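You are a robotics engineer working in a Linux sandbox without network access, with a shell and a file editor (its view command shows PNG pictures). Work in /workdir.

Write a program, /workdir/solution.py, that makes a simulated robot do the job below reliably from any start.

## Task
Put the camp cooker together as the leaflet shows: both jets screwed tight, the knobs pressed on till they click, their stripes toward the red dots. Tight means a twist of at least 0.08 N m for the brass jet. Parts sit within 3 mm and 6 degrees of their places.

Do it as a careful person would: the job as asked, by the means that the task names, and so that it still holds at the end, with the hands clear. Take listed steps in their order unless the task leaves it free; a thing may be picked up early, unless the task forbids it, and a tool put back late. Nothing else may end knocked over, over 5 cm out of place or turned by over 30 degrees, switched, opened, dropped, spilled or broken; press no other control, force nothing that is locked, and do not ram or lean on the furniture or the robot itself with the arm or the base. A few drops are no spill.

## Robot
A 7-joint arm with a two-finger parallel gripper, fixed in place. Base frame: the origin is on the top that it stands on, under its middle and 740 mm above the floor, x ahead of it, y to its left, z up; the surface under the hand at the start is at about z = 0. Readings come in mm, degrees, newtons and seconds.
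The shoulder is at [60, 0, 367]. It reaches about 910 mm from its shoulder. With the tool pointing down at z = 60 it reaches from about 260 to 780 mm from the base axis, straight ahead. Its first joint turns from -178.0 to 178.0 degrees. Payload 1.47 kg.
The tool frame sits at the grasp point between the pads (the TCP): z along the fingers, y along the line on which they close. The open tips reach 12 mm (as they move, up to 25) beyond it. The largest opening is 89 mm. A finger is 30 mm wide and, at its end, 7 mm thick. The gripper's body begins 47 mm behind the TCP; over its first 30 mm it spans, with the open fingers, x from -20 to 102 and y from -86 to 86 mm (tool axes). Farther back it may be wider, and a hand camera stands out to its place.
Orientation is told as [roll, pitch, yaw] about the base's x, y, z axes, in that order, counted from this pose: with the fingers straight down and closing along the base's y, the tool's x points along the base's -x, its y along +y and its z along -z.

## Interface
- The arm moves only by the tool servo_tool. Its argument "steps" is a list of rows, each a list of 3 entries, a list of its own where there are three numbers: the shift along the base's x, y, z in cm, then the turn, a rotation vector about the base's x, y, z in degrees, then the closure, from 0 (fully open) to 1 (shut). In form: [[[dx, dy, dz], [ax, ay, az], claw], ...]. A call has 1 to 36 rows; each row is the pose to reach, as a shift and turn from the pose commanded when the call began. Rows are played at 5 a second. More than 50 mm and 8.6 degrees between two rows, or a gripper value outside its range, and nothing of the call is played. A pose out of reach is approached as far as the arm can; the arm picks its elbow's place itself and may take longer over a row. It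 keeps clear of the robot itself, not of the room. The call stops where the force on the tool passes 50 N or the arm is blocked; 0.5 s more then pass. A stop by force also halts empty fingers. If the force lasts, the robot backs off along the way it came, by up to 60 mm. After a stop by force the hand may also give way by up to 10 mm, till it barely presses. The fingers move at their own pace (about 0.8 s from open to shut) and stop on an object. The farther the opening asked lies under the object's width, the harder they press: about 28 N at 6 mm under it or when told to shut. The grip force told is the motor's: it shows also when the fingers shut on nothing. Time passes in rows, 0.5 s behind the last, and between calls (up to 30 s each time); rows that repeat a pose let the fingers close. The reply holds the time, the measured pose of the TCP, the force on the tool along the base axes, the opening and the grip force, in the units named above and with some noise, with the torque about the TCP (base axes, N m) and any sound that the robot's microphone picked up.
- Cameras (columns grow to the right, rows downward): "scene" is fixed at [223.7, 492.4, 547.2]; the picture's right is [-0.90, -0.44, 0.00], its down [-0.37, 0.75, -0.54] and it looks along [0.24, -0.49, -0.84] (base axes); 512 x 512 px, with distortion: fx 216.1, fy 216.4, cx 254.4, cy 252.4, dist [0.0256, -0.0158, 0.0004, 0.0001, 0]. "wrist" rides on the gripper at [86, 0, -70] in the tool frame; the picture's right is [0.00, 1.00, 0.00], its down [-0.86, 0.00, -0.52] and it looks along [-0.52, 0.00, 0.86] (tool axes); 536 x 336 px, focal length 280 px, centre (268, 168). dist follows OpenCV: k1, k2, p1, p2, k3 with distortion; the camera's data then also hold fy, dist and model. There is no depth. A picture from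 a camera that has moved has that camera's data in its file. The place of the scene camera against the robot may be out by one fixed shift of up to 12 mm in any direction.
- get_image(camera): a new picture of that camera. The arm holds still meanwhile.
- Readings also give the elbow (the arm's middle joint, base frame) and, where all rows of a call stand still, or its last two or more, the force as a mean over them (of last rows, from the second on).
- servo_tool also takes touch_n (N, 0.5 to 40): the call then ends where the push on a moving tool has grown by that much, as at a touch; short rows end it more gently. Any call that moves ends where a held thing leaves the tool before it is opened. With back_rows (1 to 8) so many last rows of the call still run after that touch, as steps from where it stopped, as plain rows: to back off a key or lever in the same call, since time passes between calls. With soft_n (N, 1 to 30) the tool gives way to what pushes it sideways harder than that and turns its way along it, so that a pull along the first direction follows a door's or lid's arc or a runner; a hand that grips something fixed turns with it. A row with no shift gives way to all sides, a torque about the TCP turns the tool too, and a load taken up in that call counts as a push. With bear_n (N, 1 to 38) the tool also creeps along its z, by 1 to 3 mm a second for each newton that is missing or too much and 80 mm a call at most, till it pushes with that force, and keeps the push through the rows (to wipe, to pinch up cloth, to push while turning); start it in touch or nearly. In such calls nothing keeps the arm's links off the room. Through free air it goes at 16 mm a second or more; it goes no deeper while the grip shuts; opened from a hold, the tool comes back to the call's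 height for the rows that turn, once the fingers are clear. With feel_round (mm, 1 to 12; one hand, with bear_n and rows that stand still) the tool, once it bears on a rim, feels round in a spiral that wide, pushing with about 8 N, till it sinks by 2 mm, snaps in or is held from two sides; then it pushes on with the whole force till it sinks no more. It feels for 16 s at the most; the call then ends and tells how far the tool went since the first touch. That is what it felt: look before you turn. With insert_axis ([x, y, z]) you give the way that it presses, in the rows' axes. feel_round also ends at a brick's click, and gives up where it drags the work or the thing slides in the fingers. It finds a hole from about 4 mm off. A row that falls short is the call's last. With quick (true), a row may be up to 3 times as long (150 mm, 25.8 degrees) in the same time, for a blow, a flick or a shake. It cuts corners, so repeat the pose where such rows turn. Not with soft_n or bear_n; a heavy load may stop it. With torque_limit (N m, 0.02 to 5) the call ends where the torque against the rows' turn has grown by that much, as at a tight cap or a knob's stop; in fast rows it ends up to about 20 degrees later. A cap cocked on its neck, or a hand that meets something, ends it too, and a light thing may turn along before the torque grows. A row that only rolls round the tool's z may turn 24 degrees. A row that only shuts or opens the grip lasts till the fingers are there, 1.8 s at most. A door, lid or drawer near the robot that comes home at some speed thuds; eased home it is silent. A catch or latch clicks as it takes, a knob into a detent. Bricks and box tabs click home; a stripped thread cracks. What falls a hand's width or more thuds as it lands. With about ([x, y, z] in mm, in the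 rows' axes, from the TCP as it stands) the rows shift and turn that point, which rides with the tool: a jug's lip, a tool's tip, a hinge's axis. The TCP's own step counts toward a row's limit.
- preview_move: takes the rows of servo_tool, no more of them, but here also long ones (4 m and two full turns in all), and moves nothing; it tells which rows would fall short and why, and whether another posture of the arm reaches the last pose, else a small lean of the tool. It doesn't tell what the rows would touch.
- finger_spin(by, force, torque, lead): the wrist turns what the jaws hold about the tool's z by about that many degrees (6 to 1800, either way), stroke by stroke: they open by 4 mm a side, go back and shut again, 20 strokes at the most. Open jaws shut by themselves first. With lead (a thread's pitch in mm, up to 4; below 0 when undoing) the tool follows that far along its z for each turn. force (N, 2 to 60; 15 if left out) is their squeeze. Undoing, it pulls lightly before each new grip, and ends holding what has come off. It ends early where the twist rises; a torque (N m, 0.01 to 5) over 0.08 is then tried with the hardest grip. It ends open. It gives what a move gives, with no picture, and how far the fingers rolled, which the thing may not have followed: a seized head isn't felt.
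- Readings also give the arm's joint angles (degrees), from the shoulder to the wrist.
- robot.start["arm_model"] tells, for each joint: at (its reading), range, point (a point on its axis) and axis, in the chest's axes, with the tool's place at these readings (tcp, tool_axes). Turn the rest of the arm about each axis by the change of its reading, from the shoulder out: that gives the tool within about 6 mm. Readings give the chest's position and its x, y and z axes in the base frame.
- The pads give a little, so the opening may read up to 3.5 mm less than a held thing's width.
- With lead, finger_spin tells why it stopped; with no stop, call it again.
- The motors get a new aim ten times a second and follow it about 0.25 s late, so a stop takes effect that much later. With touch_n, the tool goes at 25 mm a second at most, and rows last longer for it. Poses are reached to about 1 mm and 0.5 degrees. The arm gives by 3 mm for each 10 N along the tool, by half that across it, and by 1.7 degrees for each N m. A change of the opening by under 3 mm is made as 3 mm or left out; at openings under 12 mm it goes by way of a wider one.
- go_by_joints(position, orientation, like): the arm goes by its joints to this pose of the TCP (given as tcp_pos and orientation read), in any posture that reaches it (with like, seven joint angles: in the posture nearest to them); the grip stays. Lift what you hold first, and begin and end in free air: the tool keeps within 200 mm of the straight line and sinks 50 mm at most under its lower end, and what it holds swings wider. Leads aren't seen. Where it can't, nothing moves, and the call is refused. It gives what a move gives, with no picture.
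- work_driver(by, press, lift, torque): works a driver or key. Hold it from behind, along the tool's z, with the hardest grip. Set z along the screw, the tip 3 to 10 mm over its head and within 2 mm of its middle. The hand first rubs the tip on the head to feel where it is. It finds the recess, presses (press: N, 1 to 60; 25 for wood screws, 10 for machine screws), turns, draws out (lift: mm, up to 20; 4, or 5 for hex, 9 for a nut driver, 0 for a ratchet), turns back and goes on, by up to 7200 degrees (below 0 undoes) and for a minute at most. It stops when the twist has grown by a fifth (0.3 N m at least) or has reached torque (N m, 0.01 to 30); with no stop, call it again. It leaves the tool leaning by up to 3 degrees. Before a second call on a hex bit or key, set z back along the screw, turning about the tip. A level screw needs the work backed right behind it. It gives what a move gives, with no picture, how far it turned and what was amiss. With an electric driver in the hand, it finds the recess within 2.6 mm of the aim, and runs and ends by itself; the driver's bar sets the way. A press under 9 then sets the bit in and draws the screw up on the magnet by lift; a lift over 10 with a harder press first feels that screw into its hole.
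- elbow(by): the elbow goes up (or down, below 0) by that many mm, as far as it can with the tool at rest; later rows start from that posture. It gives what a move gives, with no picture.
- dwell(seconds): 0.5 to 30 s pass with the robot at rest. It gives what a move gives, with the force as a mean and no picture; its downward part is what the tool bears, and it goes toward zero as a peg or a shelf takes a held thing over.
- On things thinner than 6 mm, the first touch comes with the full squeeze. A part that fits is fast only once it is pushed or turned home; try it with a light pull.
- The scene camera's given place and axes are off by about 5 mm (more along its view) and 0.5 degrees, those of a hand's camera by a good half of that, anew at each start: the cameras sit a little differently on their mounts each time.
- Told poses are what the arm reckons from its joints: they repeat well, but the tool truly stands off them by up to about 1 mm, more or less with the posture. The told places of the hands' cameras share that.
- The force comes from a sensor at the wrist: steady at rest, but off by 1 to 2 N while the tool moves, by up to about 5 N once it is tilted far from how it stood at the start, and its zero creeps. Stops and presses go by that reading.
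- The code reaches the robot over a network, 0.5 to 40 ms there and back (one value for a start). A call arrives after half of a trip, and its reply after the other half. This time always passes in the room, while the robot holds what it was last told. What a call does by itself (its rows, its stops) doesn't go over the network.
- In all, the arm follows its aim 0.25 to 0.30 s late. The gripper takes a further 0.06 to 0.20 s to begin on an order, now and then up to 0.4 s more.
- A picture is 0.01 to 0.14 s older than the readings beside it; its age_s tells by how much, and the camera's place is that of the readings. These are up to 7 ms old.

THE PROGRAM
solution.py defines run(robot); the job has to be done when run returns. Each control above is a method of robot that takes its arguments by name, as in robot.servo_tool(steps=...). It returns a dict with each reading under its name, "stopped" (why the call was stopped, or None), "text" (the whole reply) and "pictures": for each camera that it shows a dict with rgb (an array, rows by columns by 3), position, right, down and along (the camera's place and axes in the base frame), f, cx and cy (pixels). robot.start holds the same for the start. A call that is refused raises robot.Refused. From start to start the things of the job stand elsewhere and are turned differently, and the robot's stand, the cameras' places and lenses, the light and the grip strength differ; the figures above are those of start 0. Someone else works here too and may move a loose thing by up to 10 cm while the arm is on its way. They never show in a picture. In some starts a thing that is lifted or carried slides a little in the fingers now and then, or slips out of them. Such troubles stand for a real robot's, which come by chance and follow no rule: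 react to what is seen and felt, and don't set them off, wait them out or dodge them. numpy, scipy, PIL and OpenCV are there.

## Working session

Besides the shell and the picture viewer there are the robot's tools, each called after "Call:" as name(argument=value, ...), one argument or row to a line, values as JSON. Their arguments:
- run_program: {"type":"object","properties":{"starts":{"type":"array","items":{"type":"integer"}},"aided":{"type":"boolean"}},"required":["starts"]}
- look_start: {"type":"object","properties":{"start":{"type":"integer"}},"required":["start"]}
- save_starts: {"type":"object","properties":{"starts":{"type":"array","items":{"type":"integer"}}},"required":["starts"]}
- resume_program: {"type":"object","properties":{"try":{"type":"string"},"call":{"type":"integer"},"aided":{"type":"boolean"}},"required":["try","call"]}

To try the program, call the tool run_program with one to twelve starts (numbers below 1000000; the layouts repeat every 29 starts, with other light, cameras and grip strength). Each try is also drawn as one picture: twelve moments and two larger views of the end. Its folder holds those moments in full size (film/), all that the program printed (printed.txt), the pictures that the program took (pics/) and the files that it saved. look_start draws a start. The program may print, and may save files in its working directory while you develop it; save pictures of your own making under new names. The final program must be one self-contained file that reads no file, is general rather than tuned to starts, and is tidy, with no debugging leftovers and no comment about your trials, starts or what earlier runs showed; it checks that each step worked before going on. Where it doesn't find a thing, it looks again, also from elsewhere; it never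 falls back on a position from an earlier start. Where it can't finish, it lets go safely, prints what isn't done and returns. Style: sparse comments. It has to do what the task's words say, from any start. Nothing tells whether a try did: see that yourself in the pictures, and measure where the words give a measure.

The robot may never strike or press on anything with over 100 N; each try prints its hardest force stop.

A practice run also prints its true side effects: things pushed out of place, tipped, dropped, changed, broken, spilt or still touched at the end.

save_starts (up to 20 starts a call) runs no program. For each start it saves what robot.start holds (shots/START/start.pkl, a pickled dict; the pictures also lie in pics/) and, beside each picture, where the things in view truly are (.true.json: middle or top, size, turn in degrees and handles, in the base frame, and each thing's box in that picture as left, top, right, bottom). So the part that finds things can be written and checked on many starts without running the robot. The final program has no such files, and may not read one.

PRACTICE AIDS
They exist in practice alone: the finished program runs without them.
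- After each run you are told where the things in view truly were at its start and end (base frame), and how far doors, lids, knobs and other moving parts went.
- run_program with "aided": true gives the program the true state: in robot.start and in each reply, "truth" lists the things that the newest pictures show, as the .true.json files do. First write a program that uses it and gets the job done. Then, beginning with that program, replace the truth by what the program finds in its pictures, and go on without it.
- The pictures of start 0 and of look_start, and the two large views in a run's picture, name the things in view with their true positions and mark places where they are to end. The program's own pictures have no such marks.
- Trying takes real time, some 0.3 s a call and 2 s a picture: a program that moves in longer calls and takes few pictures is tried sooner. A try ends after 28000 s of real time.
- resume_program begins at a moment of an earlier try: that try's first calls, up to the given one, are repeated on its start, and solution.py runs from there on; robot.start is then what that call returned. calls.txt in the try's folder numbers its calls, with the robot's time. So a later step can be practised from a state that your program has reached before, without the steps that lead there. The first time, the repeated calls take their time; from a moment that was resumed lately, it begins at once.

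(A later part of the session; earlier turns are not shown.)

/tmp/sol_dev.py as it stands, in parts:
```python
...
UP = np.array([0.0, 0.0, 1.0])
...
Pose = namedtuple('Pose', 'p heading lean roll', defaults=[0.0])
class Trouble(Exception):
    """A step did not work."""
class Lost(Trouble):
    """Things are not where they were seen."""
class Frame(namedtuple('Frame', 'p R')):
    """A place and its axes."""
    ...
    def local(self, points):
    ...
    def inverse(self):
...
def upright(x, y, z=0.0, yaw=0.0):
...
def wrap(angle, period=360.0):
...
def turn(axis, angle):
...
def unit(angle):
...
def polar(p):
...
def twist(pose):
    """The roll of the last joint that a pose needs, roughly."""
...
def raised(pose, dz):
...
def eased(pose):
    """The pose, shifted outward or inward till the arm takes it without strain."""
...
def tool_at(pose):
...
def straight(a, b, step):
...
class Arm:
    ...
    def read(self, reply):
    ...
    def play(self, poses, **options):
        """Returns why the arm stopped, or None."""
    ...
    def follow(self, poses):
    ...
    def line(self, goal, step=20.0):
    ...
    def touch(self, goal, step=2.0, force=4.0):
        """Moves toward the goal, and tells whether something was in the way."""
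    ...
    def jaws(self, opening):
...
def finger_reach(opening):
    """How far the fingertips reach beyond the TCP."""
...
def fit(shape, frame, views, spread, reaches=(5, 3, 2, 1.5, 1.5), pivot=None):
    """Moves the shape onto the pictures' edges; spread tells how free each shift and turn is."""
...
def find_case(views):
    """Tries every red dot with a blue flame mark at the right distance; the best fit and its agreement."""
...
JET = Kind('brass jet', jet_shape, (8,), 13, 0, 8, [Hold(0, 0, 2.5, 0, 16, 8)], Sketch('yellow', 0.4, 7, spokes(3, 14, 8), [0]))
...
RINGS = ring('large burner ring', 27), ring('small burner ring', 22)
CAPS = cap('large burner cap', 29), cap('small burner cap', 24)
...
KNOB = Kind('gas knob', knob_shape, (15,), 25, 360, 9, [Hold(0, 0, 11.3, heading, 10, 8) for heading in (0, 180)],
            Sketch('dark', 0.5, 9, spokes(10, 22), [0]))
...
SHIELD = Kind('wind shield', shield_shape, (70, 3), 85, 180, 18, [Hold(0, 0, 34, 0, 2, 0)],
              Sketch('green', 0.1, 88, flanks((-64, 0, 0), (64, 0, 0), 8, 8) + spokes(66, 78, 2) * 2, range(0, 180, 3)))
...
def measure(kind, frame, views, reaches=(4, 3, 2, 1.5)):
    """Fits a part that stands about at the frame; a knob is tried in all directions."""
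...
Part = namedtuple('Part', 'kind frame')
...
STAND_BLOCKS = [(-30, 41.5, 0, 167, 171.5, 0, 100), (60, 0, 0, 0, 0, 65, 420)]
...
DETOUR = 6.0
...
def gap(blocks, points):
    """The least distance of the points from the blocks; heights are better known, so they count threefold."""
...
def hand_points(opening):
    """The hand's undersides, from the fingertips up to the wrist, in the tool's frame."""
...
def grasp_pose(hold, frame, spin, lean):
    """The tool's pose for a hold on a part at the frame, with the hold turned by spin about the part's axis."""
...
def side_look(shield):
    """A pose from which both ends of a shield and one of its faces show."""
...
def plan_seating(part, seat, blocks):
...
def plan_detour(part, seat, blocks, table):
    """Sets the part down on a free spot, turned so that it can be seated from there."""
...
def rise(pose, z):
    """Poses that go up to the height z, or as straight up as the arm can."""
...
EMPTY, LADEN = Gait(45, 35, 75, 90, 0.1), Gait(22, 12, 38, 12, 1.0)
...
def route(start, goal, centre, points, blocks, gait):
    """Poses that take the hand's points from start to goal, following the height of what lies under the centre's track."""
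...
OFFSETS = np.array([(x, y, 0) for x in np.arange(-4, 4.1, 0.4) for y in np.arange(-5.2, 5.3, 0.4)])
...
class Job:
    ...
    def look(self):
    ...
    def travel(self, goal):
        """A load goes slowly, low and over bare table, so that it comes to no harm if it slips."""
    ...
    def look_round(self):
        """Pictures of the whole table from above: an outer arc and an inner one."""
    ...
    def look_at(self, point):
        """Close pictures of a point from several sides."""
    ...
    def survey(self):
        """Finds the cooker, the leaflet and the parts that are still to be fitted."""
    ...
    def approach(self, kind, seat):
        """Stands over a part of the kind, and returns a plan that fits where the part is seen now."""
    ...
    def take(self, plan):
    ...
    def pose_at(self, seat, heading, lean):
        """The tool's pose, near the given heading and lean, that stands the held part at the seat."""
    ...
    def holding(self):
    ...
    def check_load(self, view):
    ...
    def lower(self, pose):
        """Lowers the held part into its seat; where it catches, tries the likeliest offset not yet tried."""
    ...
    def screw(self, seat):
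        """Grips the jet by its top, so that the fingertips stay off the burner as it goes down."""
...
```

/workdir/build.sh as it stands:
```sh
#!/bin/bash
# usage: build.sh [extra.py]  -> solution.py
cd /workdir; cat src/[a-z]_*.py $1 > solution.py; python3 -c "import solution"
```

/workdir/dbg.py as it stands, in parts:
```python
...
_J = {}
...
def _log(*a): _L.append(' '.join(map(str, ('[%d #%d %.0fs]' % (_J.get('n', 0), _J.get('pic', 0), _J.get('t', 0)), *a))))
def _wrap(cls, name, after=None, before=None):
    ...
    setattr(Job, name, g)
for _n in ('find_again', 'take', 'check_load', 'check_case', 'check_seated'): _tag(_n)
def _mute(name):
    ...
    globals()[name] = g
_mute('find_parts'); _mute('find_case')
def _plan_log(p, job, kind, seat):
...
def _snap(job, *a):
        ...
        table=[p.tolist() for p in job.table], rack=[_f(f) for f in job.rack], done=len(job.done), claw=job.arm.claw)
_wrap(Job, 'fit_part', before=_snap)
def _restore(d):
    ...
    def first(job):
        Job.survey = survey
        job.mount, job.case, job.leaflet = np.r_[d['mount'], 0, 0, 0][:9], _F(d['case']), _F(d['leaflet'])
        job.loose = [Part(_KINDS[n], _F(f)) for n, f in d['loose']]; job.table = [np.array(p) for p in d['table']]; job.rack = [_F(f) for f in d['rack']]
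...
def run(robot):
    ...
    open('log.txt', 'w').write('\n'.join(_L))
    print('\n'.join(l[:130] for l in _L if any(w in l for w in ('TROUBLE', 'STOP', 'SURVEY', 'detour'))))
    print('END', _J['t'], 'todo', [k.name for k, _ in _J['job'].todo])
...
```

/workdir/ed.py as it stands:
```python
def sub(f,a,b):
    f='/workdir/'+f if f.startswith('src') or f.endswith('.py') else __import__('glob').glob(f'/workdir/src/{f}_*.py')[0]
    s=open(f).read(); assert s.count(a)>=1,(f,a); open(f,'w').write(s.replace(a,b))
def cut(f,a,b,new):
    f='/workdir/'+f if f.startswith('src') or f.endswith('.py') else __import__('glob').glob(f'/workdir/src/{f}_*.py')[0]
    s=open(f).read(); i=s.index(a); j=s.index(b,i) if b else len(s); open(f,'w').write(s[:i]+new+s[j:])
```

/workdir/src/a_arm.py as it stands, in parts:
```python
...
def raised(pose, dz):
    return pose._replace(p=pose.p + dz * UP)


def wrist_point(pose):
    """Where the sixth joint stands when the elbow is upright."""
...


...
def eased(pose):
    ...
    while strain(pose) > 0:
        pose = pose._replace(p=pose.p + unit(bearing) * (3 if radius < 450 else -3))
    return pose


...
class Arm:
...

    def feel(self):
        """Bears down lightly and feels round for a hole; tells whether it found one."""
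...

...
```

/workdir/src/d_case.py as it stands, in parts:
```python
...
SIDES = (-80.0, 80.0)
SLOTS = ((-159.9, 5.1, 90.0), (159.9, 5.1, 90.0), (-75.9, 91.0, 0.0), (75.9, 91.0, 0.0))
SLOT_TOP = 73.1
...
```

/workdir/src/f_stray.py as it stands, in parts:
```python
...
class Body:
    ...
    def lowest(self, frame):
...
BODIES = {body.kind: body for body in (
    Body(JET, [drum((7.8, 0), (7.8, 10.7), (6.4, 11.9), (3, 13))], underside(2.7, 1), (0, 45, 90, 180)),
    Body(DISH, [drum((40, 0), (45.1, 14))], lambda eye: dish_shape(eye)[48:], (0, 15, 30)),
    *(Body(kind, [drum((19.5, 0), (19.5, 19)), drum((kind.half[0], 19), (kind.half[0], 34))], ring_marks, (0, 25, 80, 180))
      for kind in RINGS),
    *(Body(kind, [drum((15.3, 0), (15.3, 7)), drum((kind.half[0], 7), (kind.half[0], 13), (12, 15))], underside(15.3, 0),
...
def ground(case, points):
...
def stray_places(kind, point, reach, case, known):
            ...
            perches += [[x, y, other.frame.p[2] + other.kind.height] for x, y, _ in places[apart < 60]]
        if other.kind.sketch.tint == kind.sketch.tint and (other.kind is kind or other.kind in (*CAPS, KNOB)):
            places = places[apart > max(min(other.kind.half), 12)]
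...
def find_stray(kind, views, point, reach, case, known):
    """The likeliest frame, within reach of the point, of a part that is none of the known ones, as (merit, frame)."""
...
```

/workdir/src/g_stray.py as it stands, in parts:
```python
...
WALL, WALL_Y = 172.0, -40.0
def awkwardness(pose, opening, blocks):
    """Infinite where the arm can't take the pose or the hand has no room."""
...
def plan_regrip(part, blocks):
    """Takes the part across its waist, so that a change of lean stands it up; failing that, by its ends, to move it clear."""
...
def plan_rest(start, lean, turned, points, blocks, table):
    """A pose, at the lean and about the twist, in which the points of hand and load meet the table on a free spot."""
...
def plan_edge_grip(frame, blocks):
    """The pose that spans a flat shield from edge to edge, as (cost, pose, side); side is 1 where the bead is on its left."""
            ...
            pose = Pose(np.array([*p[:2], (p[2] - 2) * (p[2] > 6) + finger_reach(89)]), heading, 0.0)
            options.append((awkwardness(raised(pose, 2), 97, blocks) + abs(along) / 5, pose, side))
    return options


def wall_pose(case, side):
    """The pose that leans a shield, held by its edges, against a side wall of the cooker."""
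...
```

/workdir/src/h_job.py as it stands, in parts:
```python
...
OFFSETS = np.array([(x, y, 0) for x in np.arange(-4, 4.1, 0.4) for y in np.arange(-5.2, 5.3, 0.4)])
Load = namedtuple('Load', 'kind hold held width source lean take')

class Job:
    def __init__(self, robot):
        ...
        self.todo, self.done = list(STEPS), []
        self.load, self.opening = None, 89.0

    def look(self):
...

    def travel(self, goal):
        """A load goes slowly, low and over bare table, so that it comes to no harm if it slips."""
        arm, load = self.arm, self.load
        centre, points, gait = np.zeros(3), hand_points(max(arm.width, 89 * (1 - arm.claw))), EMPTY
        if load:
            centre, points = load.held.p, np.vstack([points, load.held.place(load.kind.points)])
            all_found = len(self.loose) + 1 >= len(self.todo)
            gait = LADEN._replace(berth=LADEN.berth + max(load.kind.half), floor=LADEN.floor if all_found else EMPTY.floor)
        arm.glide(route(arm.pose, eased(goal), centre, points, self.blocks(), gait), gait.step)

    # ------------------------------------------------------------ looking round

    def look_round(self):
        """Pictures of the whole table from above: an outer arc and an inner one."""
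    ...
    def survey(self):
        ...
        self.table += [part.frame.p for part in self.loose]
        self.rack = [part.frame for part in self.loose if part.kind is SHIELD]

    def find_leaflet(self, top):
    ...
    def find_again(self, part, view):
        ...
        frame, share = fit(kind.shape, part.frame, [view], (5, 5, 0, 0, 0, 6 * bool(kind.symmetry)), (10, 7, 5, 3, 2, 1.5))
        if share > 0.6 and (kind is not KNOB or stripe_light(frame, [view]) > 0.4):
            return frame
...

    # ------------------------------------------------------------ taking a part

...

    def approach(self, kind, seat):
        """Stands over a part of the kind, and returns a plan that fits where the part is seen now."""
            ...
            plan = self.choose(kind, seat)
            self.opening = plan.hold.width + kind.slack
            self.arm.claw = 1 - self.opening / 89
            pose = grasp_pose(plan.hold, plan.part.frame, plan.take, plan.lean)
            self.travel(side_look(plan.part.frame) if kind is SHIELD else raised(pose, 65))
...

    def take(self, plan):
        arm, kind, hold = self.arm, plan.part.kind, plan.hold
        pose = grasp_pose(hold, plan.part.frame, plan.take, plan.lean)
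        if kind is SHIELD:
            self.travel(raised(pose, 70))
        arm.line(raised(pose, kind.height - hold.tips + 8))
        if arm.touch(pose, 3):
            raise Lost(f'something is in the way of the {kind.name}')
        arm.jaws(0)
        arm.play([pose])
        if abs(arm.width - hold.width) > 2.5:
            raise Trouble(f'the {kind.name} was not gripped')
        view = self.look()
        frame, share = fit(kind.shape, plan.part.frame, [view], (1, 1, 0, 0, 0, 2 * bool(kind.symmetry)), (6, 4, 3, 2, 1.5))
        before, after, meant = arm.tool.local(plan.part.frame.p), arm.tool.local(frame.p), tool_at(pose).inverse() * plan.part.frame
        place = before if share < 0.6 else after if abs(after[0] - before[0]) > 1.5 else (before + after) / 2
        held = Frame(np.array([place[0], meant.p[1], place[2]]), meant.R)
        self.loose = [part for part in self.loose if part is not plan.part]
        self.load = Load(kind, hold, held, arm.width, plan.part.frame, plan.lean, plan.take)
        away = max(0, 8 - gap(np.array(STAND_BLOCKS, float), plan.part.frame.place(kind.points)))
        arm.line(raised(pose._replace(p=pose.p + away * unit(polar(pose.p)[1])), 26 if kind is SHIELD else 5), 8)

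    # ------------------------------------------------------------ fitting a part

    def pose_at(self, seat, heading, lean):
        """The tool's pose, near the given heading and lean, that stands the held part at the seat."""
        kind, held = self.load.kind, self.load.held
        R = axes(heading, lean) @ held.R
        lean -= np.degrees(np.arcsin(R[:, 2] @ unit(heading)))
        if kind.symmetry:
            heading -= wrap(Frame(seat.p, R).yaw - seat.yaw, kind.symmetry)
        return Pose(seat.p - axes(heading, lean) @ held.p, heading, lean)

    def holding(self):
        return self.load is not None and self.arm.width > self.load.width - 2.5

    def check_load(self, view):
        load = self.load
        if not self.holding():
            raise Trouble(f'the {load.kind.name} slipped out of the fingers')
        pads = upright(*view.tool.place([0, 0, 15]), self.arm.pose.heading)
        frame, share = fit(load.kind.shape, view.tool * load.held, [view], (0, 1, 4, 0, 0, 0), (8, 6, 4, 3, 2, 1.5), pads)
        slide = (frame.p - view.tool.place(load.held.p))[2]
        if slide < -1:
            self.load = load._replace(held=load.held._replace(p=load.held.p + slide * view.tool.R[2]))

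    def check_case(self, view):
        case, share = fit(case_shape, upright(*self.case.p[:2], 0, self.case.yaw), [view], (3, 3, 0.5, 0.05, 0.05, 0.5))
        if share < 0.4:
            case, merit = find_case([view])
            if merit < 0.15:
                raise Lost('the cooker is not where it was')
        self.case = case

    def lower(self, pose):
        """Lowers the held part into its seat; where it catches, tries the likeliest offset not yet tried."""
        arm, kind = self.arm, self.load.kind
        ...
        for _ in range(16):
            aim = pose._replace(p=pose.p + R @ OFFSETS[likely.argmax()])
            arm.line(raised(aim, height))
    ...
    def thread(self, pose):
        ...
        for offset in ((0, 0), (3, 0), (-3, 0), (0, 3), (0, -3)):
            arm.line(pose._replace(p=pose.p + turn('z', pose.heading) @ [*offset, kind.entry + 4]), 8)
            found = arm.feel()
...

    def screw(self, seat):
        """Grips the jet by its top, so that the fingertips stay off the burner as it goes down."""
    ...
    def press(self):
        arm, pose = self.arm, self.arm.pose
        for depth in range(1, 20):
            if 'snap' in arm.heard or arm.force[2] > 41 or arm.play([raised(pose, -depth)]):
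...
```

```bash
cd /workdir && ./py <<'E'
from ed import *
sub('src/f_stray.py','''        if other.kind.sketch.tint == kind.sketch.tint and (other.kind is kind or other.kind in (*CAPS, KNOB)):''',
'''        if any({kind, other.kind} <= alike for alike in ({kind}, {*RINGS}, {*CAPS, KNOB})):''')
cut('src/g_stray.py','def wall_pose',None,'''def wall_pose(case):
    """The pose that leans a shield, held by its edges, against the cooker's right wall."""
    pose = Pose(case.place([WALL + 26, WALL_Y, 15]), case.yaw + 90, 0.0, 62.0)
    return pose._replace(p=tool_at(pose).place([0, -42.5, -12.5]))


def plan_drag(frame, blocks):
    """The level shift that brings a fallen shield farthest from other things."""
    shadow = frame.place([(x, 0, z) for x in range(-70, 71, 20) for z in (0, 42, 85)]) * [1, 1, 0]
    return max((60 * unit(a) for a in range(0, 360, 15)),
               key=lambda way: gap(blocks, shadow + way) + gap(blocks, shadow + way / 3) - abs(polar(shadow.mean(0) + way)[0] - 400) / 15)
''')
sub('src/g_stray.py','''options.append((awkwardness(raised(pose, 2), 97, blocks) + abs(along) / 5, pose, side))
    return options''','''options.append((awkwardness(raised(pose, 2), 97, blocks) + abs(along) / 5 + 25 * (side < 0), pose, side))
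    return min(options, key=lambda option: option[0])''')
sub('g','''def raised_dummy''','') if 0 else None
sub('a','''def wrist_point''','''def shifted(pose, way):
    return pose._replace(p=pose.p + way)


def wrist_point''')
sub('a','''    return pose._replace(p=pose.p + dz * UP)''','''    return shifted(pose, dz * UP)''')
sub('a','''pose = pose._replace(p=pose.p + unit(bearing) * (3 if radius < 450 else -3))''','''pose = shifted(pose, unit(bearing) * (3 if radius < 450 else -3))''')
sub('a','''    def feel(self):''','''    def wipe(self, goal):
        """Moves to the goal while bearing down lightly."""
        self.play(straight(self.pose, goal, 3), bear_n=6)
        self.aim = self.tool

    def feel(self):''')
sub('c','''SLOTS = ((-159.9, 5.1, 90.0), (159.9, 5.1, 90.0), (-75.9, 91.0, 0.0), (75.9, 91.0, 0.0))''','''SLOTS = ((-159.9, 5.1, 90.0), (-75.9, 91.0, 0.0), (75.9, 91.0, 0.0), (159.9, 5.1, 90.0))''')

sub('h',"Load = namedtuple('Load', 'kind hold held width source lean take')","""# A load: its kind, its frame in the tool's, its width, and the pose in which it was taken.
Load = namedtuple('Load', 'kind held width source')""")
sub('h',"        self.load, self.opening = None, 89.0\n","        self.load, self.astray, self.lost = None, None, True\n")
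cut('h','    def travel(','    # ------------------------------------------------------------ looking round','''    def travel(self, goal):
        """A load goes slowly, low and over bare table, so that it comes to no harm if it slips."""
        arm, load, blocks = self.arm, self.load, self.blocks()
        centre, points, gait = np.zeros(3), hand_points(max(arm.width, 89 * (1 - arm.claw))), EMPTY
        if load:
            centre, points = load.held.place(BODIES[load.kind].middle), np.vstack([points, load.held.place(load.kind.points)])
            all_found = len(self.loose) + 1 >= len(self.todo)
            gait = LADEN._replace(berth=LADEN.berth + max(load.kind.half), floor=LADEN.floor if all_found else EMPTY.floor)
        elif self.astray is not None:
            blocks = np.vstack([blocks, (*self.astray[:2], 0, 0, 0, 110, ground(self.case, self.astray) + 85)])
        arm.glide(route(arm.pose, eased(goal), centre, points, blocks, gait), gait.step)

''')
sub('h','''        self.rack = [part.frame for part in self.loose if part.kind is SHIELD]
''','''        self.rack += [part.frame for part in self.loose if part.kind is SHIELD]
        self.lost = False
        if len(self.loose) == len(self.todo):
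            self.astray = None
''')
sub('h',"if share > 0.6 and (kind","if share > (0.33 if kind is SHIELD else 0.6) and (kind")
cut('h','    # ------------------------------------------------------------ taking a part','    def approach(','''    def seek(self, kind, point, known):
        """Looks closely round a point, and again where the part seems to lie; returns (merit, frame, views)."""
        for reach in (210, 40):
            views = self.look_at(point * [1, 1, 0] + (ground(self.case, point) + 10) * UP)
            merit, frame = find_stray(kind, views, point, reach, self.case, known)
            point, before = frame.place(BODIES[kind].middle) if frame else point, point
            if np.linalg.norm((point - before)[:2]) < 45:
                break
        return merit, frame, views

    def search(self, kind):
        """Finds a part that has fallen or gone missing, however it lies; one that stands on the table is noted as loose."""
        self.arm.jaws(89)
        known = self.loose + [Part(other, self.case * seat) for other, seat in self.done]
        merit, frame, views = (0, None, []) if self.astray is None else self.seek(kind, self.astray, known)
        if merit < 1.25:
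            _, guess = find_stray(kind, self.look_round(), np.array([300.0, 0, 0]), 700, self.case, known)
            if guess:
                merit, frame, views = max((merit, frame, views), self.seek(kind, guess.p, known), key=lambda found: found[0])
        if merit < 0.8:
            raise Trouble(f'no {kind.name} was found')
        self.astray = frame.place(BODIES[kind].middle)
        racked = any(np.linalg.norm(frame.p - place.p) < 12 for place in self.rack)
        if frame.tilt < 10 and (racked if kind is SHIELD else frame.p[2] < 3):
            self.loose.append(Part(kind, measure(kind, upright(*frame.p[:2], 6 * (kind is SHIELD), frame.yaw), views)[0]))
            self.astray = None
        return frame

    # ------------------------------------------------------------ taking a part

    def choose(self, kind, seat):
        parts = [part for part in self.loose if part.kind is kind]
        plans = [plan_seating(part, seat, self.blocks(part)) for part in parts]
        if min(plan.cost for plan in plans) > 2 * DETOUR and kind is not SHIELD:
            plans += [plan_detour(part, seat, self.blocks(part), self.table) for part in parts]
        plan = min(plans, key=lambda plan: plan.cost)
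        if plan.hold is None:
            raise Lost(f'there is no clear way to move the {kind.name}')
        return plan

''')
sub('h','''            self.opening = plan.hold.width + kind.slack
            self.arm.claw = 1 - self.opening / 89
''','''            self.arm.claw = 1 - (plan.hold.width + kind.slack) / 89
''')
cut('h','    def take(self, plan):','    def pose_at(','''    def take(self, plan):
        kind, pose = plan.part.kind, grasp_pose(plan.hold, plan.part.frame, plan.take, plan.lean)
        if kind is SHIELD:
            self.travel(raised(pose, 70))
        self.arm.line(raised(pose, kind.height - plan.hold.tips + 8))
        self.grip(plan)

    def shut(self, kind, frame, width, tolerance=2.5):
        """Shuts the fingers on a part at the frame."""
        arm = self.arm
        arm.jaws(80 * (width > 80))
        arm.play([arm.pose])
        if abs(arm.width - width) > tolerance:
            raise Trouble(f'the {kind.name} was not gripped')
        self.load = Load(kind, arm.tool.inverse() * frame, arm.width, arm.pose)

    def grip(self, plan):
        """Goes down over the part, grips it, sees how it sits in the fingers and lifts it."""
        arm, (kind, before) = self.arm, plan.part
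        pose = grasp_pose(plan.hold, before, plan.take, plan.lean)
        self.loose, self.astray = [part for part in self.loose if part is not plan.part], before.p
        if arm.touch(pose, 3):
            raise Lost(f'something is in the way of the {kind.name}')
        self.shut(kind, before, plan.hold.width)
        view = self.look()
        after, share = fit(kind.shape, before, [view], (1, 1, 0, 0, 0, 2 * bool(kind.symmetry)), (6, 4, 3, 2, 1.5))
        first, second, meant = view.tool.local(before.p), view.tool.local(after.p), tool_at(pose).inverse() * before
        x, _, z = first if share < 0.6 else second if abs(second[0] - first[0]) > 1.5 else (first + second) / 2
        self.load = self.load._replace(held=arm.tool.inverse() * view.tool * Frame(np.array([x, meant.p[1], z]), meant.R))
        away = max(0, 8 - gap(np.array(STAND_BLOCKS, float), before.place(kind.points)))
        arm.line(raised(shifted(pose, away * unit(polar(pose.p)[1])), 26 if kind is SHIELD else 5), 8)

    def let_go(self):
        """Opens a little and draws back upward; returns the frame at which the part was left."""
        arm, load = self.arm, self.load
        frame, self.load = arm.tool * load.held, None
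        self.astray = frame.place(BODIES[load.kind].middle)
        arm.jaws(load.width + load.kind.slack)
        top = frame.place(load.kind.points)[:, 2].max()
        arm.play(straight(arm.pose, raised(arm.pose, max(top + 6 - lowest(arm.pose, hand_points(arm.width)), 0)), 10))
        return frame

    def set_down(self, pose):
        self.travel(raised(pose, 26))
        self.arm.touch(raised(pose, -4))
        return self.let_go()

    # ------------------------------------------------------------ fitting a part

''')
cut('h','    def check_load(','    def lower(','''    def check_load(self, view):
        """The part may have slid down or swung aside in the fingers."""
        load, tool = self.load, self.arm.tool
        if not self.holding():
            raise Trouble(f'the {load.kind.name} slipped out of the fingers')
        pads = upright(*tool.place([0, 0, 15]), self.arm.pose.heading)
        frame, share = fit(load.kind.shape, tool * load.held, [view], (0, 1, 4, 0, 0, 0), (8, 6, 4, 3, 2, 1.5), pads)
        _, aside, slide = (frame.p - tool.place(load.held.p)) @ pads.R
        change = pads.R @ [0, aside * (share > 0.5), slide * (slide < -1)]
        self.load = load._replace(held=shifted(load.held, change @ tool.R))

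    def check_case(self, view):
        start = upright(*self.case.p[:2], 0, self.case.yaw)
        case, share = fit(case_shape, start, [view], (3, 3, 0.5, 0.05, 0.05, 0.5), (8, 5, 3, 2, 1.5))
        if share < 0.28:
            found, merit = find_case([view])
            case = found if merit > 0.15 else start
        self.case = case

''')
sub('h',"aim = pose._replace(p=pose.p + R @ OFFSETS[likely.argmax()])","aim = shifted(pose, R @ OFFSETS[likely.argmax()])")
sub('h',"arm.line(pose._replace(p=pose.p + turn('z', pose.heading) @ [*offset, kind.entry + 4]), 8)","arm.line(shifted(pose, turn('z', pose.heading) @ [*offset, kind.entry + 4]), 8)")
cut('h','    def screw(',None,'''    def screw(self, place):
        """Grips the jet by its top, so that the fingertips stay off the burner as it goes down."""
        arm, self.load, self.astray = self.arm, None, place.p
        for tips in (9, 7.5, 6.5, 6.5, 6.5):
            arm.jaws(25)
            arm.line(Pose(np.array([*arm.pose.p[:2], place.p[2] + tips + finger_reach(16)]), arm.pose.heading, 0.0))
            reply = arm.read(self.robot.finger_spin(by=720, lead=1.0, torque=0.12))
            arm.aim, arm.claw = arm.tool, 1 - arm.width / 89
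            if 'twist' in (reply['stopped'] or ''):
                self.note_done()
                arm.jaws(34)
                return arm.follow(rise(arm.pose, arm.pose.p[2] + 40))
        raise Trouble('the jet does not get tight')

    def press(self):
        """Presses the knob on; if no click was heard, a light pull tells whether it is fast."""
        arm, pose, self.arm.heard = self.arm, self.arm.pose, self.arm.heard
        for depth in range(1, 20):
            if 'snap' in arm.heard or arm.force[2] > 41 or arm.play([raised(pose, -depth)]):
                break
        arm.line(pose, 4)
        if 'snap' not in arm.heard and not arm.touch(raised(pose, 8), 1, 6):
            raise Trouble('the knob does not click')

    def note_done(self):
        self.done.append(self.todo.pop(0))
        self.astray = None

    def seat(self, plan, seat):
        arm, kind = self.arm, plan.part.kind
        heading = plan.seat.yaw + plan.leave + plan.hold.heading
        self.travel(raised(self.pose_at(self.case * seat, heading, plan.lean), kind.entry + 20))
        view = self.look()
        self.check_load(view)
        self.check_case(view)
        arm.heard, place = '', self.case * seat
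        (self.thread if kind in (JET, KNOB) else self.lower)(self.pose_at(place, heading, plan.lean))
        if kind is JET:
            return self.screw(place)
        if kind is KNOB:
            self.press()
        self.let_go()
        self.note_done()
        if kind is SHIELD:
            self.travel(side_look(place))
        else:
            arm.follow(rise(arm.pose, arm.pose.p[2] + 35))
        if kind is not KNOB and not self.looks_seated(kind, place, self.look()):
            self.todo.insert(0, self.done.pop())
            self.astray = place.p
            raise Trouble(f'the {kind.name} does not seem to sit in its place')

    @staticmethod
    def looks_seated(kind, place, view):
        frame, share = fit(kind.shape, place, [view], (3, 3, 0, 0, 0, 4 * bool(kind.symmetry)), (8, 5, 3, 2, 1.5))
        off, (least, most) = place.inverse() * frame, (0.25, 5) if kind is SHIELD else (0.4, 2.7)
        return share > least and np.linalg.norm(off.p) < most and abs(off.yaw) < 5

    # ------------------------------------------------------------ setting a fallen part right

    def load_points(self):
        return np.vstack([hand_points(self.arm.width), self.load.held.place(BODIES[self.load.kind].corners)])

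    def leave_on_table(self, lean, turned):
        pose = plan_rest(self.arm.tool.p, lean, turned, self.load_points(), self.blocks(), self.table)
        if pose is None:
            raise Trouble('there is no free spot on the table')
        self.set_down(pose)

    def stand_up(self, part):
        arm, regrip = self.arm, plan_regrip(part, self.blocks())
        if regrip.pose is None:
            raise Trouble(f'there is no room to grip the fallen {part.kind.name}')
        arm.claw = 1 - (regrip.width + 14) / 89
        self.travel(raised(regrip.pose, BODIES[part.kind].size / 2 + 15))
        if arm.touch(regrip.pose, 2) and arm.tool.p[2] > regrip.pose.p[2] + 2.5:
            raise Trouble(f'something is in the way of the fallen {part.kind.name}')
        self.shut(*part, regrip.width, 5)
        if arm.touch(raised(arm.pose, 12), 3, 10):
            self.let_go()
            raise Trouble(f'the fallen {part.kind.name} is caught')
        self.leave_on_table(regrip.lean, regrip.twist)

    def drag(self, frame):
        """Draws a shield away from what it lies against."""
        arm, spot = self.arm, frame.place((82 if frame.tilt < 50 else 42.5) * UP)
        way = plan_drag(frame, self.blocks())
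        pose = Pose(spot + (finger_reach(0) + 3) * UP, polar(spot)[1], 0.0)
        arm.claw = 1.0
        self.travel(raised(pose, 30))
        arm.touch(raised(arm.pose, -42), 2, 3)
        arm.wipe(shifted(arm.pose, way))
        arm.line(raised(arm.pose, 70))
        self.astray = spot + way

    def take_by_edges(self, frame, pose, side):
        """The fingers open only just wide enough, so one first sweeps the bead along while the other rides over the plate."""
        arm, to_bead = self.arm, side * unit(pose.heading + 90)
        low = shifted(pose, 2.8 * UP + 4 * to_bead)._replace(roll=-2.0 * side)
        self.travel(raised(low, 15))
        arm.touch(low, 1.5, 3)
        arm.line(shifted(low, -7 * to_bead), 2)
        arm.line(shifted(pose, 4 * UP - 0.5 * to_bead), 2)
        arm.touch(raised(arm.pose, -8), 1, 3)
        arm.line(raised(arm.pose, 0.8))
        self.shut(SHIELD, frame, 85)
        arm.line(raised(arm.pose, 12), 3)

    def lean_on_wall(self):
        """Leans the shield that is held by its edges against the cooker, and returns its frame there."""
        arm, pose, out = self.arm, wall_pose(self.case), self.case.R[:, 0]
        self.travel(shifted(pose, 25 * UP + 20 * out))
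        arm.line(shifted(pose, 8 * out), 5)
        arm.touch(shifted(pose, -8 * out), 1, 2.5)
        self.load, self.astray = None, self.case.place([WALL + 15, WALL_Y, 0])
        arm.jaws(89)
        arm.line(shifted(arm.pose, -25 * arm.tool.R[:, 2]), 4)
        arm.line(Pose(arm.pose.p + 110 * UP, pose.heading, 0.0))
        guess = Frame(self.astray, self.case.R @ turn('ZX', [90, -16]))
        views = self.look_at(guess.place(40 * UP))
        frame, share = fit(BODIES[SHIELD].shape, guess, views, (5, 6, 0.5, 6, 0.5, 3), (10, 8, 5, 3, 2, 1.5))
        if share < 0.3:
            raise Trouble('the shield does not lean against the cooker')
        return frame

    def take_leaning(self, frame, seat):
        """Pushes the shield upright by its bead, stands it clear of the wall and takes a deep grip; returns the plan."""
        arm, out = self.arm, self.case.R[:, 0]
        bead, foot = (upright(*frame.place(z * UP)[:2], 0, frame.yaw) for z in (82, 0))
        plan = plan_seating(Part(SHIELD, shifted(foot, 25 * out)), seat, self.blocks())
        if plan.hold is None:
            raise Trouble('there is no room to grip the leaning shield')

        def pose(place, tips):
            return grasp_pose(plan.hold._replace(tips=tips), place, plan.take, plan.lean)

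        arm.claw = 1 - 22 / 89
        self.travel(pose(bead, 100))
        arm.touch(pose(bead, 75), 1.5, 3)
        arm.line(pose(shifted(foot, 7 * out), 75.5), 3)
        arm.line(pose(foot, 75.5), 3)
        arm.jaws(14)
        arm.touch(pose(foot, 60), 2, 3)
        self.shut(SHIELD, foot, 6)
        arm.line(pose(foot, 63), 3)
        arm.line(pose(plan.part.frame, 63), 5)
        arm.touch(pose(plan.part.frame, 57), 1, 2)
        self.load = None
        arm.jaws(15)
        self.grip(plan)
        return plan

    def rescue_shield(self, frame, seat):
        """Does the next thing that a fallen shield needs: dragging it clear, turning it round, or raising and seating it."""
        cost, pose, side = plan_edge_grip(frame, self.blocks())
        if abs(frame.tilt - 89) > 6 or cost == np.inf:
            return self.drag(frame)
        self.take_by_edges(frame, pose, side)
        if side < 0:
            return self.leave_on_table(0.0, 100 * np.sign(twist(pose) or 1))
        self.seat(self.take_leaning(self.lean_on_wall(), self.case * seat), seat)

    def rescue(self, kind, seat):
        frame, place = self.search(kind), self.case * seat
        off = place.inverse() * frame
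        if self.astray is None:
            return
        in_place = np.linalg.norm(off.p[:2]) < 3.5 and off.tilt < 8 and abs(wrap(off.yaw, kind.symmetry or 1)) < 6
        if in_place and kind is JET and off.p[2] < 5.5:
            self.arm.claw = 1 - 25 / 89
            self.travel(Pose(place.p + 50 * UP, polar(place.p)[1], 0.0))
            self.screw(place)
        elif in_place and kind not in (JET, KNOB) and off.p[2] < 3:
            self.note_done()
        elif kind is SHIELD:
            self.rescue_shield(frame, seat)
        else:
            self.stand_up(Part(kind, frame))

    # ------------------------------------------------------------ the order of work

    def advance(self):
        """Does the next thing that the next part needs."""
        kind, seat = self.todo[0]
        if self.lost:
            return self.survey()
        if self.astray is not None or all(part.kind is not kind for part in self.loose):
            return self.rescue(kind, seat)
        place = self.case * seat
        plan = self.approach(kind, place)
        self.take(plan)
        if plan.seat is place:
            return self.seat(plan, seat)
        frame = self.set_down(self.pose_at(plan.seat, plan.seat.yaw + plan.leave + plan.hold.heading, plan.lean))
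        self.loose, self.astray = self.loose + [Part(kind, upright(*frame.p[:2], 0, frame.yaw))], None

    def free_hand(self):
        """After a trouble: puts back what is held, or notes where it fell, and rises."""
        arm = self.arm
        if self.holding():
            arm.play(rise(arm.pose, arm.pose.p[2] + 10))
            self.set_down(self.load.source)
        elif self.load:
            self.astray, self.load = arm.tool.place(self.load.held.p), None
        elif arm.claw == 1:
            arm.jaws(arm.width + 12)
        arm.play(rise(arm.pose, arm.pose.p[2] + 50 * (arm.pose.p[2] < 200)))


def run(robot):
    job, troubles, moves = Job(robot), [], 0
    while job.todo and len(troubles) < 7 and moves < 16:
        left = len(job.todo)
        try:
            if job.load or troubles:
                job.free_hand()
            job.advance()
        except (Trouble, robot.Refused) as trouble:
            job.lost |= isinstance(trouble, Lost)
            troubles.append(str(trouble))
        troubles, moves = ([], 0) if len(job.todo) < left else (troubles, moves + 1)
    try:
        job.free_hand()
        job.arm.follow(rise(job.arm.pose, 300))
    except (Trouble, robot.Refused):
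        job.arm.jaws(89)
    if job.todo:
        print('Not done:', ', '.join(kind.name for kind, _ in job.todo), f'({troubles[-1]})' if troubles else '')
''')
sub('h',"        arm, pose, self.arm.heard = self.arm, self.arm.pose, self.arm.heard\n","        arm, pose = self.arm, self.arm.pose\n")
sub('h','''    job, troubles, moves = Job(robot), [], 0
    while job.todo and len(troubles) < 7 and moves < 16:
        left = len(job.todo)
        try:
            if job.load or troubles:
                job.free_hand()
            job.advance()
        except (Trouble, robot.Refused) as trouble:
            job.lost |= isinstance(trouble, Lost)
            troubles.append(str(trouble))
        troubles, moves = ([], 0) if len(job.todo) < left else (troubles, moves + 1)
''','''    job, trouble, attempts = Job(robot), None, 0
    while job.todo and attempts < 14:
        left = len(job.todo)
        try:
            if trouble:
                job.free_hand()
            trouble = None
            job.advance()
        except (Trouble, robot.Refused) as error:
            trouble = error
            job.lost |= isinstance(error, Lost)
        attempts = 0 if len(job.todo) < left else attempts + 1
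''')
sub('h','''f'({troubles[-1]})' if troubles else \'\'''','''f'({trouble})' if trouble else \'\'''')
sub('dbg.py',"'find_again', 'take', 'check_load', 'check_case', 'check_seated')","'find_again', 'grip', 'check_load', 'check_case', 'lean_on_wall')")
sub('dbg.py',"_wrap(Job, 'fit_part', before=_snap)","""_wrap(Job, 'advance', before=lambda job: job.case and job.astray is None and _snap(job))
_ls = Job.looks_seated
def _ls2(kind, place, view):
    _J['fit'] = 'looks_seated'; r = _ls(kind, place, view); _J['fit'] = None; return r
Job.looks_seated = staticmethod(_ls2)
def _near(kind, p):
    T = sorted([t for t in _J.get('truth', []) if t['name'] == kind.name], key=lambda t: np.linalg.norm(np.array(t['centre']) - p))
    return [(np.array(t['centre']), t['tilt']) for t in T[:1]]
_wrap(Job, 'seek', lambda r, job, kind, *a: _log('SEEK', kind.name, '%.2f' % r[0], *([r[1].place(BODIES[kind].middle), 'tilt %.0f' % r[1].tilt, _near(kind, r[1].p)] if r[1] else [])))
_wrap(globals(), 'plan_regrip', lambda r, *a: _log('REGRIP cost %.0f' % r.cost, *([r.pose.p, 'tw %.0f' % twist(r.pose), r.pose.lean, '->', r.lean, '%.0f' % r.twist] if r.pose else [])))
_wrap(globals(), 'plan_rest', lambda r, *a: _log('  rest', r and (r.p, round(twist(r)))))
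_wrap(Job, 'drag', before=lambda *a: _log('DRAG'))
_wrap(Job, 'take_by_edges', before=lambda job, f, pose, side: _log('EDGES', side, '%.0f' % twist(pose)))
_wrap(Job, 'lean_on_wall', lambda r, job: _log('LEANS', job.case.local(r.p), '%.0f' % r.tilt, _near(SHIELD, r.p), r.place(42.5 * UP)))""")
sub('dbg.py',"        Job.survey = survey\n","        Job.survey = survey; job.lost = False\n")
sub('dbg.py',"('TROUBLE', 'STOP', 'SURVEY', 'detour')","('TROUBLE', 'STOP', 'SURVEY', 'detour', 'SEEK', 'REGRIP', 'DRAG', 'EDGES', 'LEANS')")
sub('dbg.py',"_mute('find_parts');","_mute('find_stray'); _mute('find_parts');")
E
cat > drill2.py <<'E'
# drill: the first carry of each listed step is dropped somewhere on its way by opening the fingers
import random as _rd
_DROP = {}
_travel = Job.travel
def _drop(job, goal):
    k = len(job.done)
    if not job.load or k not in _DROP or goal.p[2] < 70: return _travel(job, goal)
    rng = _rd.Random(int(job.case.p[0]) + k); lo, hi = _DROP.pop(k)
    arm, glide = job.arm, job.arm.glide
    def part_way(way, step):
        n = max(2, int(len(way) * rng.uniform(lo, hi))); glide(way[:max(n - 3, 1)], step)
        rows = [r for a, b in zip([arm.pose] + way[max(n - 3, 1):n + 1], way[max(n - 3, 1):n + 1]) for r in straight(a, b, step)][:6] or [arm.pose]
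        claw = max(1 - (arm.width + 12) / 89, 0)
        steps = [[((tool_at(q).p - arm.aim.p) / 10).tolist(), Rotation.from_matrix(tool_at(q).R @ arm.aim.R.T).as_rotvec(degrees=True).tolist(),
                  1.0 if i < len(rows) - 3 else claw] for i, q in enumerate(rows)]
        arm.read(arm.robot.servo_tool(steps=steps)); arm.aim = arm.tool; arm.play([arm.pose] * 2); arm.jaws(0)
        raise Trouble('drill drop %s %.2f at %s' % (job.load.kind.name, n / len(way), arm.tool.place(job.load.held.p)))
    arm.glide = part_way
    try: _travel(job, goal)
    finally: del arm.glide
Job.travel = _drop
E
(cat dbg.py drill2.py; echo '_DROP.update({k:(0.2,1) for k in (0,4,10,12,14)})') > /tmp/x.py; ./build.sh /tmp/x.py
```

```text
Traceback (most recent call last):
  File "/workdir/_tmp.py", line 33, in <module>
    sub('c','''SLOTS = ((-159.9, 5.1, 90.0), (159.9, 5.1, 90.0), (-75.9, 91.0, 0.0), (75.9, 91.0, 0.0))''','''SLOTS = ((-159.9, 5.1, 90.0), (-75.9, 91.0, 0.0), (75.9, 91.0, 0.0), (159.9, 5.1, 90.0))''')
    ~~~^^^^^^^^^^^^^^^^^^^^^^^^^^^^^^^^^^^^^^^^^^^^^^^^^^^^^^^^^^^^^^^^^^^^^^^^^^^^^^^^^^^^^^^^^^^^^^^^^^^^^^^^^^^^^^^^^^^^^^^^^^^^^^^^^^^^^^^^^^^^^^^^^^^^^^^^^^^^^^^^^^^^^^^^^^^^^^^^^^^^^^^^^^^^^^^^^^^
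  File "/workdir/ed.py", line 3, in sub
    s=open(f).read(); assert s.count(a)>=1,(f,a); open(f,'w').write(s.replace(a,b))
                             ^^^^^^^^^^^^^
AssertionError: ('/workdir/src/c_shapes.py', 'SLOTS = ((-159.9, 5.1, 90.0), (159.9, 5.1, 90.0), (-75.9, 91.0, 0.0), (75.9, 91.0, 0.0))')
```

```bash
cd /workdir && (echo "from ed import *"; tail -n +33 _tmp.py | sed "1s/sub('c'/sub('d'/") > /tmp/rest.py && ./py < /tmp/rest.py && (cat dbg.py drill2.py; echo '_DROP.update({k:(0.2,1) for k in (0,4,10,12,14)})') > /tmp/x.py && ./build.sh /tmp/x.py; python3 -m pyflakes solution.py 2>&1 | head; wc -l src/*
```

```text
python3.13: No module named pyflakes
  217 src/a_arm.py
  157 src/b_view.py
   95 src/c_shapes.py
   58 src/d_case.py
  112 src/e_parts.py
   93 src/f_find.py
  143 src/f_stray.py
  179 src/g_room.py
   90 src/g_stray.py
  525 src/h_job.py
 1669 total
```

Call:
run_program(
  starts=[1,8],
  aided=true,
)

```text
start 1: the program ran to its end; ended at 1203 s after 599 calls; force stops 0; side effects: none; picture: runs/041_start1/film.png
truly, at the start (base frame, mm): cooker case middle [351.0, 59.0, 39.0], turned -107.0 degrees; drip dish middle [312.0, 544.0, 7.0], turned 102.0 degrees; large burner ring middle [315.0, -477.0, 17.0], turned -54.0 degrees; large burner cap middle [165.0, -400.0, 8.0], turned -10.0 degrees; pan support middle [62.0, 320.0, 31.0], turned -16.0 degrees; drip dish middle [435.0, -272.0, 7.0], turned -112.0 degrees; small burner ring middle [247.0, -222.0, 17.0], turned 168.0 degrees; small burner cap middle [254.0, -380.0, 8.0], turned 148.0 degrees; pan support middle [450.0, -444.0, 31.0], turned 154.0 degrees; wind shield middle [244.0, 368.0, 49.0], turned -94.0 degrees; wind shield middle [286.0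, 365.0, 49.0], turned -94.0 degrees; wind shield middle [328.0, 362.0, 49.0], turned -94.0 degrees; wind shield middle [370.0, 359.0, 49.0], turned -94.0 degrees; gas knob middle [23.0, -282.0, 13.0], turned -66.0 degrees; gas knob middle [540.0, -293.0, 13.0], turned 34.0 degrees; cooker leaflet middle [641.0, 11.0, 133.0], turned -89.0 degrees
truly, at the end (base frame, mm): cooker case middle [350.0, 59.0, 39.0], turned -107.0 degrees; drip dish middle [387.0, 139.0, 62.0], turned 36.0 degrees; large burner ring middle [387.0, 139.0, 74.0], turned 36.0 degrees; large burner cap middle [387.0, 139.0, 93.0], turned 93.0 degrees; pan support middle [387.0, 139.0, 86.0], turned -107.0 degrees; drip dish middle [340.0, -14.0, 62.0], turned -79.0 degrees; small burner ring middle [340.0, -15.0, 74.0], turned -149.0 degrees; small burner cap middle [340.0, -14.0, 93.0], turned -159.0 degrees; pan support middle [341.0, -14.0, 86.0], turned 163.0 degrees; wind shield middle [244.0, 368.0, 49.0], turned -94.0 degrees; wind shield middle [286.0, 365.0, 49.0], turned -94.0 degrees; wind shield middle [328.0, 362.0, 49.0], turned -94.0 degrees; wind shield middle [370.0, 359.0, 49.0], turned -94.0 degrees; gas knob middle [171.0, -406.0, 13.0], turned 99.0 degrees; gas knob middle [540.0, -293.0, 13.0], turned 34.0 degrees
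.8   30.2] tw -123 25 -> -65.0 14
[394 #72 819s] STOP servo_tool None [170.8, -382.9, 62.9] [-1.8, -0.7, 1.2] [1.5, 117.6, -48.9, 149.9, 20.9, -94.6, 94.4] s allow 
[394 #72 819s] TROUBLE out of reach
[417 #76 868s] SEEK gas knob 2.13 [ 104.9 -267.3   10.5] tilt 126 [(array([ 105., -267.,   11.]), 125)]
[417 #76 868s] REGRIP cost 16 [ 100.6 -265.1   30.2] tw -124 25 -> -65.0 -1
[446 #79 940s] STOP servo_tool None [181.8, -428.8, 132.2] [-0.2, -0.3, 0.9] [-26.2, 92.3, -93.4, 105.2, -88.6, -93.5, 175.4] w a 
[446 #79 940s] TROUBLE out of reach
[461 #82 966s] STOP servo_tool None [181.9, -428.6, 133.1] [-0.6, -0.4, 0.6] [-26.1, 92.4, -93.5, 105.3, -88.5, -93.6, 175.3] ts a
[461 #82 966s] TROUBLE out of reach
[476 #85 992s] STOP servo_tool None [181.8, -428.2, 132.8] [-0.2, -0.6, 0.7] [-26.1, 92.4, -93.5, 105.4, -88.5, -93.6, 175.2] ts a
[476 #85 992s] TROUBLE out of reach
[491 #88 1018s] STOP servo_tool None [182.1, -428.4, 132.1] [-0.7, 0.0, 0.8] [-26.1, 92.4, -93.5, 105.1, -88.6, -93.5, 175.4] ts a
[491 #88 1018s] TROUBLE out of reach
[506 #91 1044s] STOP servo_tool None [181.2, -428.4, 132.6] [-0.4, -0.2, 0.9] [-26.1, 92.5, -93.6, 105.3, -88.5, -93.6, 175.2] ts 
[506 #91 1044s] TROUBLE out of reach
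[521 #94 1070s] STOP servo_tool None [182.0, -428.5, 133.0] [-0.6, 0.0, 0.9] [-26.2, 92.2, -93.4, 105.1, -88.7, -93.5, 175.5] w a 
[521 #94 1070s] TROUBLE out of reach
[536 #97 1096s] STOP servo_tool None [182.1, -428.6, 132.7] [-0.2, -0.1, 0.8] [-26.1, 92.5, -93.6, 105.2, -88.4, -93.7, 175.4] ts 
[536 #97 1096s] TROUBLE out of reach
[551 #100 1122s] STOP servo_tool None [181.7, -428.3, 132.8] [-0.1, -0.5, 1.1] [-26.2, 92.5, -93.6, 105.1, -88.6, -93.8, 175.3] w 
[551 #100 1122s] TROUBLE out of reach
[566 #103 1148s] STOP servo_tool None [182.1, -429.1, 132.2] [-0.4, -0.2, 0.6] [-26.2, 92.3, -93.4, 105.1, -88.6, -93.4, 175.5] w 
[566 #103 1148s] TROUBLE out of reach
[581 #106 1174s] STOP servo_tool None [181.5, -428.3, 132.8] [-0.6, -0.6, 0.9] [-26.1, 92.5, -93.6, 105.5, -88.4, -93.7, 175.3] w 
[581 #106 1174s] TROUBLE out of reach
[596 #109 1200s] STOP servo_tool None [181.8, -428.2, 132.8] [-0.4, -0.4, 0.9] [-26.2, 92.3, -93.5, 105.1, -88.8, -93.6, 175.5] w 
[596 #109 1200s] TROUBLE out of reach
[598 #109 1202s] STOP servo_tool None [180.2, -427.2, 211.4] [-0.9, -0.8, 1.0] [-26.5, 81.8, -97.3, 103.5, -99.4, -94.6, 175.3] ts
[598 #109 1202s] TROUBLE out of reach
END 1202.5 todo ['gas knob', 'gas knob', 'wind shield', 'wind shield', 'wind shield', 'wind shield']

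start 8: the program ran to its end; ended at 928 s after 421 calls; force stops 0; side effects: none; picture: runs/041_start8/film.png
truly, at the start (base frame, mm): cooker case middle [299.0, 77.0, 39.0], turned -91.0 degrees; drip dish middle [252.0, 555.0, 7.0], turned 91.0 degrees; large burner ring middle [287.0, -283.0, 17.0], turned 55.0 degrees; large burner cap middle [194.0, -329.0, 8.0], turned -112.0 degrees; pan support middle [179.0, 431.0, 31.0], turned 127.0 degrees; drip dish middle [416.0, -208.0, 7.0], turned -102.0 degrees; small burner ring middle [559.0, -143.0, 17.0], turned -173.0 degrees; small burner cap middle [453.0, -56.0, 8.0], turned 101.0 degrees; pan support middle [469.0, -348.0, 31.0], turned 29.0 degrees; wind shield middle [329.0, 390.0, 49.0], turned -102.0 degrees; wind shield middle [370.0, 381.0, 49.0], turned -102.0 degrees; wind shield middle [411.0, 373.0, 49.0], turned -102.0 degrees; wind shield middle [452.0, 364.0, 49.0], turned -102.0 degrees; gas knob middle [268.0, -213.0, 13.0], turned 174.0 degrees; gas knob middle [444.0, 65.0, 13.0], turned 115.0 degrees; cooker leaflet middle [653.0, 117.0, 133.0], turned -94.0 degrees
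truly, at the end (base frame, mm): cooker case middle [298.0, 77.0, 39.0], turned -91.0 degrees; drip dish middle [310.0, 164.0, 62.0], turned 31.0 degrees; large burner ring middle [421.0, -200.0, 24.0], turned 132.0 degrees; large burner cap middle [194.0, -329.0, 8.0], turned -112.0 degrees; pan support middle [179.0, 431.0, 31.0], turned 127.0 degrees; drip dish middle [310.0, 4.0, 62.0], turned -72.0 degrees; small burner ring middle [559.0, -143.0, 17.0], turned -173.0 degrees; small burner cap middle [453.0, -56.0, 8.0], turned 101.0 degrees; wind shield middle [329.0, 390.0, 49.0], turned -102.0 degrees; wind shield middle [370.0, 381.0, 49.0], turned -102.0 degrees; wind shield middle [411.0, 373.0, 49.0], turned -102.0 degrees; wind shield middle [452.0, 364.0, 49.0], turned -102.0 degrees; brass jet middle [309.0, 4.0, 76.0], turned 176.0 degrees; gas knob middle [268.0, -213.0, 13.0], turned 174.0 degrees; gas knob middle [444.0, 65.0, 13.0], turned 115.0 degrees; cooker leaflet middle [653.0, 117.0, 133.0], turned -94.0 degrees
 179 [(array([ 395., -134.,   17.]), 180)]
[229 #46 575s] REGRIP cost 35 [ 394.9 -134.    28.1] tw -43 35 -> -65.0 0
[253 #49 636s] STOP servo_tool None [442.6, -203.6, 132.3] [0.0, -0.1, 0.2] [22.0, 88.5, -90.9, 109.0, -91.8, -89.7, 175.6]  a tur
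[253 #49 636s] TROUBLE out of reach
[268 #52 662s] STOP servo_tool None [442.8, -204.5, 132.4] [-0.2, 0.1, 0.1] [22.0, 88.3, -90.8, 109.1, -91.7, -89.4, 175.3] s allo
[268 #52 662s] TROUBLE out of reach
[283 #55 688s] STOP servo_tool None [442.3, -204.5, 132.6] [-0.1, -0.2, 0.1] [22.0, 88.6, -91.0, 109.2, -91.5, -89.8, 175.2]  a tu
[283 #55 688s] TROUBLE out of reach
[298 #58 716s] STOP servo_tool None [442.1, -204.0, 132.6] [-0.1, 0.2, -0.1] [22.1, 88.2, -90.7, 109.2, -92.0, -89.3, 175.3]  a tu
[298 #58 716s] TROUBLE out of reach
[313 #61 742s] STOP servo_tool None [442.2, -203.9, 132.5] [0.0, 0.1, 0.1] [22.1, 88.1, -90.7, 109.1, -92.0, -89.2, 175.3]  a turn
[313 #61 742s] TROUBLE out of reach
[328 #64 768s] STOP servo_tool None [442.0, -204.5, 132.8] [0.3, 0.2, 0.2] [21.9, 88.0, -90.6, 109.1, -92.1, -89.4, 175.3]  a turn
[328 #64 768s] TROUBLE out of reach
[343 #67 794s] STOP servo_tool None [442.6, -204.4, 132.7] [0.1, -0.2, 0.2] [22.1, 87.9, -90.6, 109.3, -91.9, -89.1, 175.0]  a tur
[343 #67 794s] TROUBLE out of reach
[358 #70 820s] STOP servo_tool None [442.3, -204.4, 132.6] [-0.5, 0.1, 0.2] [22.0, 88.1, -90.7, 109.2, -92.0, -89.3, 175.4]  a tur
[358 #70 820s] TROUBLE out of reach
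[373 #73 846s] STOP servo_tool None [442.4, -204.0, 132.6] [-0.3, -0.2, 0.0] [22.0, 88.0, -90.6, 109.0, -92.2, -89.2, 175.6]  a tu
[373 #73 846s] TROUBLE out of reach
[388 #76 873s] STOP servo_tool None [442.5, -204.1, 132.4] [0.0, -0.3, 0.6] [22.0, 87.8, -90.5, 109.2, -92.1, -89.1, 175.5] s allo
[388 #76 873s] TROUBLE out of reach
[403 #79 899s] STOP servo_tool None [442.4, -204.4, 132.6] [-0.3, -0.1, 0.2] [21.9, 88.0, -90.6, 108.9, -92.2, -89.2, 175.6]  a tu
[403 #79 899s] TROUBLE out of reach
[418 #82 925s] STOP servo_tool None [442.4, -204.0, 132.6] [-0.3, -0.3, 0.5] [21.9, 87.9, -90.6, 108.9, -92.3, -89.2, 175.4]  a tu
[418 #82 925s] TROUBLE out of reach
[420 #82 927s] STOP servo_tool None [441.1, -204.6, 211.8] [-0.5, -0.1, -0.1] [21.3, 82.3, -98.1, 107.0, -99.6, -94.8, 175.3] s al
[420 #82 927s] TROUBLE out of reach
END 927.8 todo ['large burner ring', 'small burner ring', 'large burner cap', 'small burner cap', 'pan support', 'pan support', 'gas knob', 'gas knob', 'wind shield', 'wind shield', 'wind shield', 'wind shield']
```

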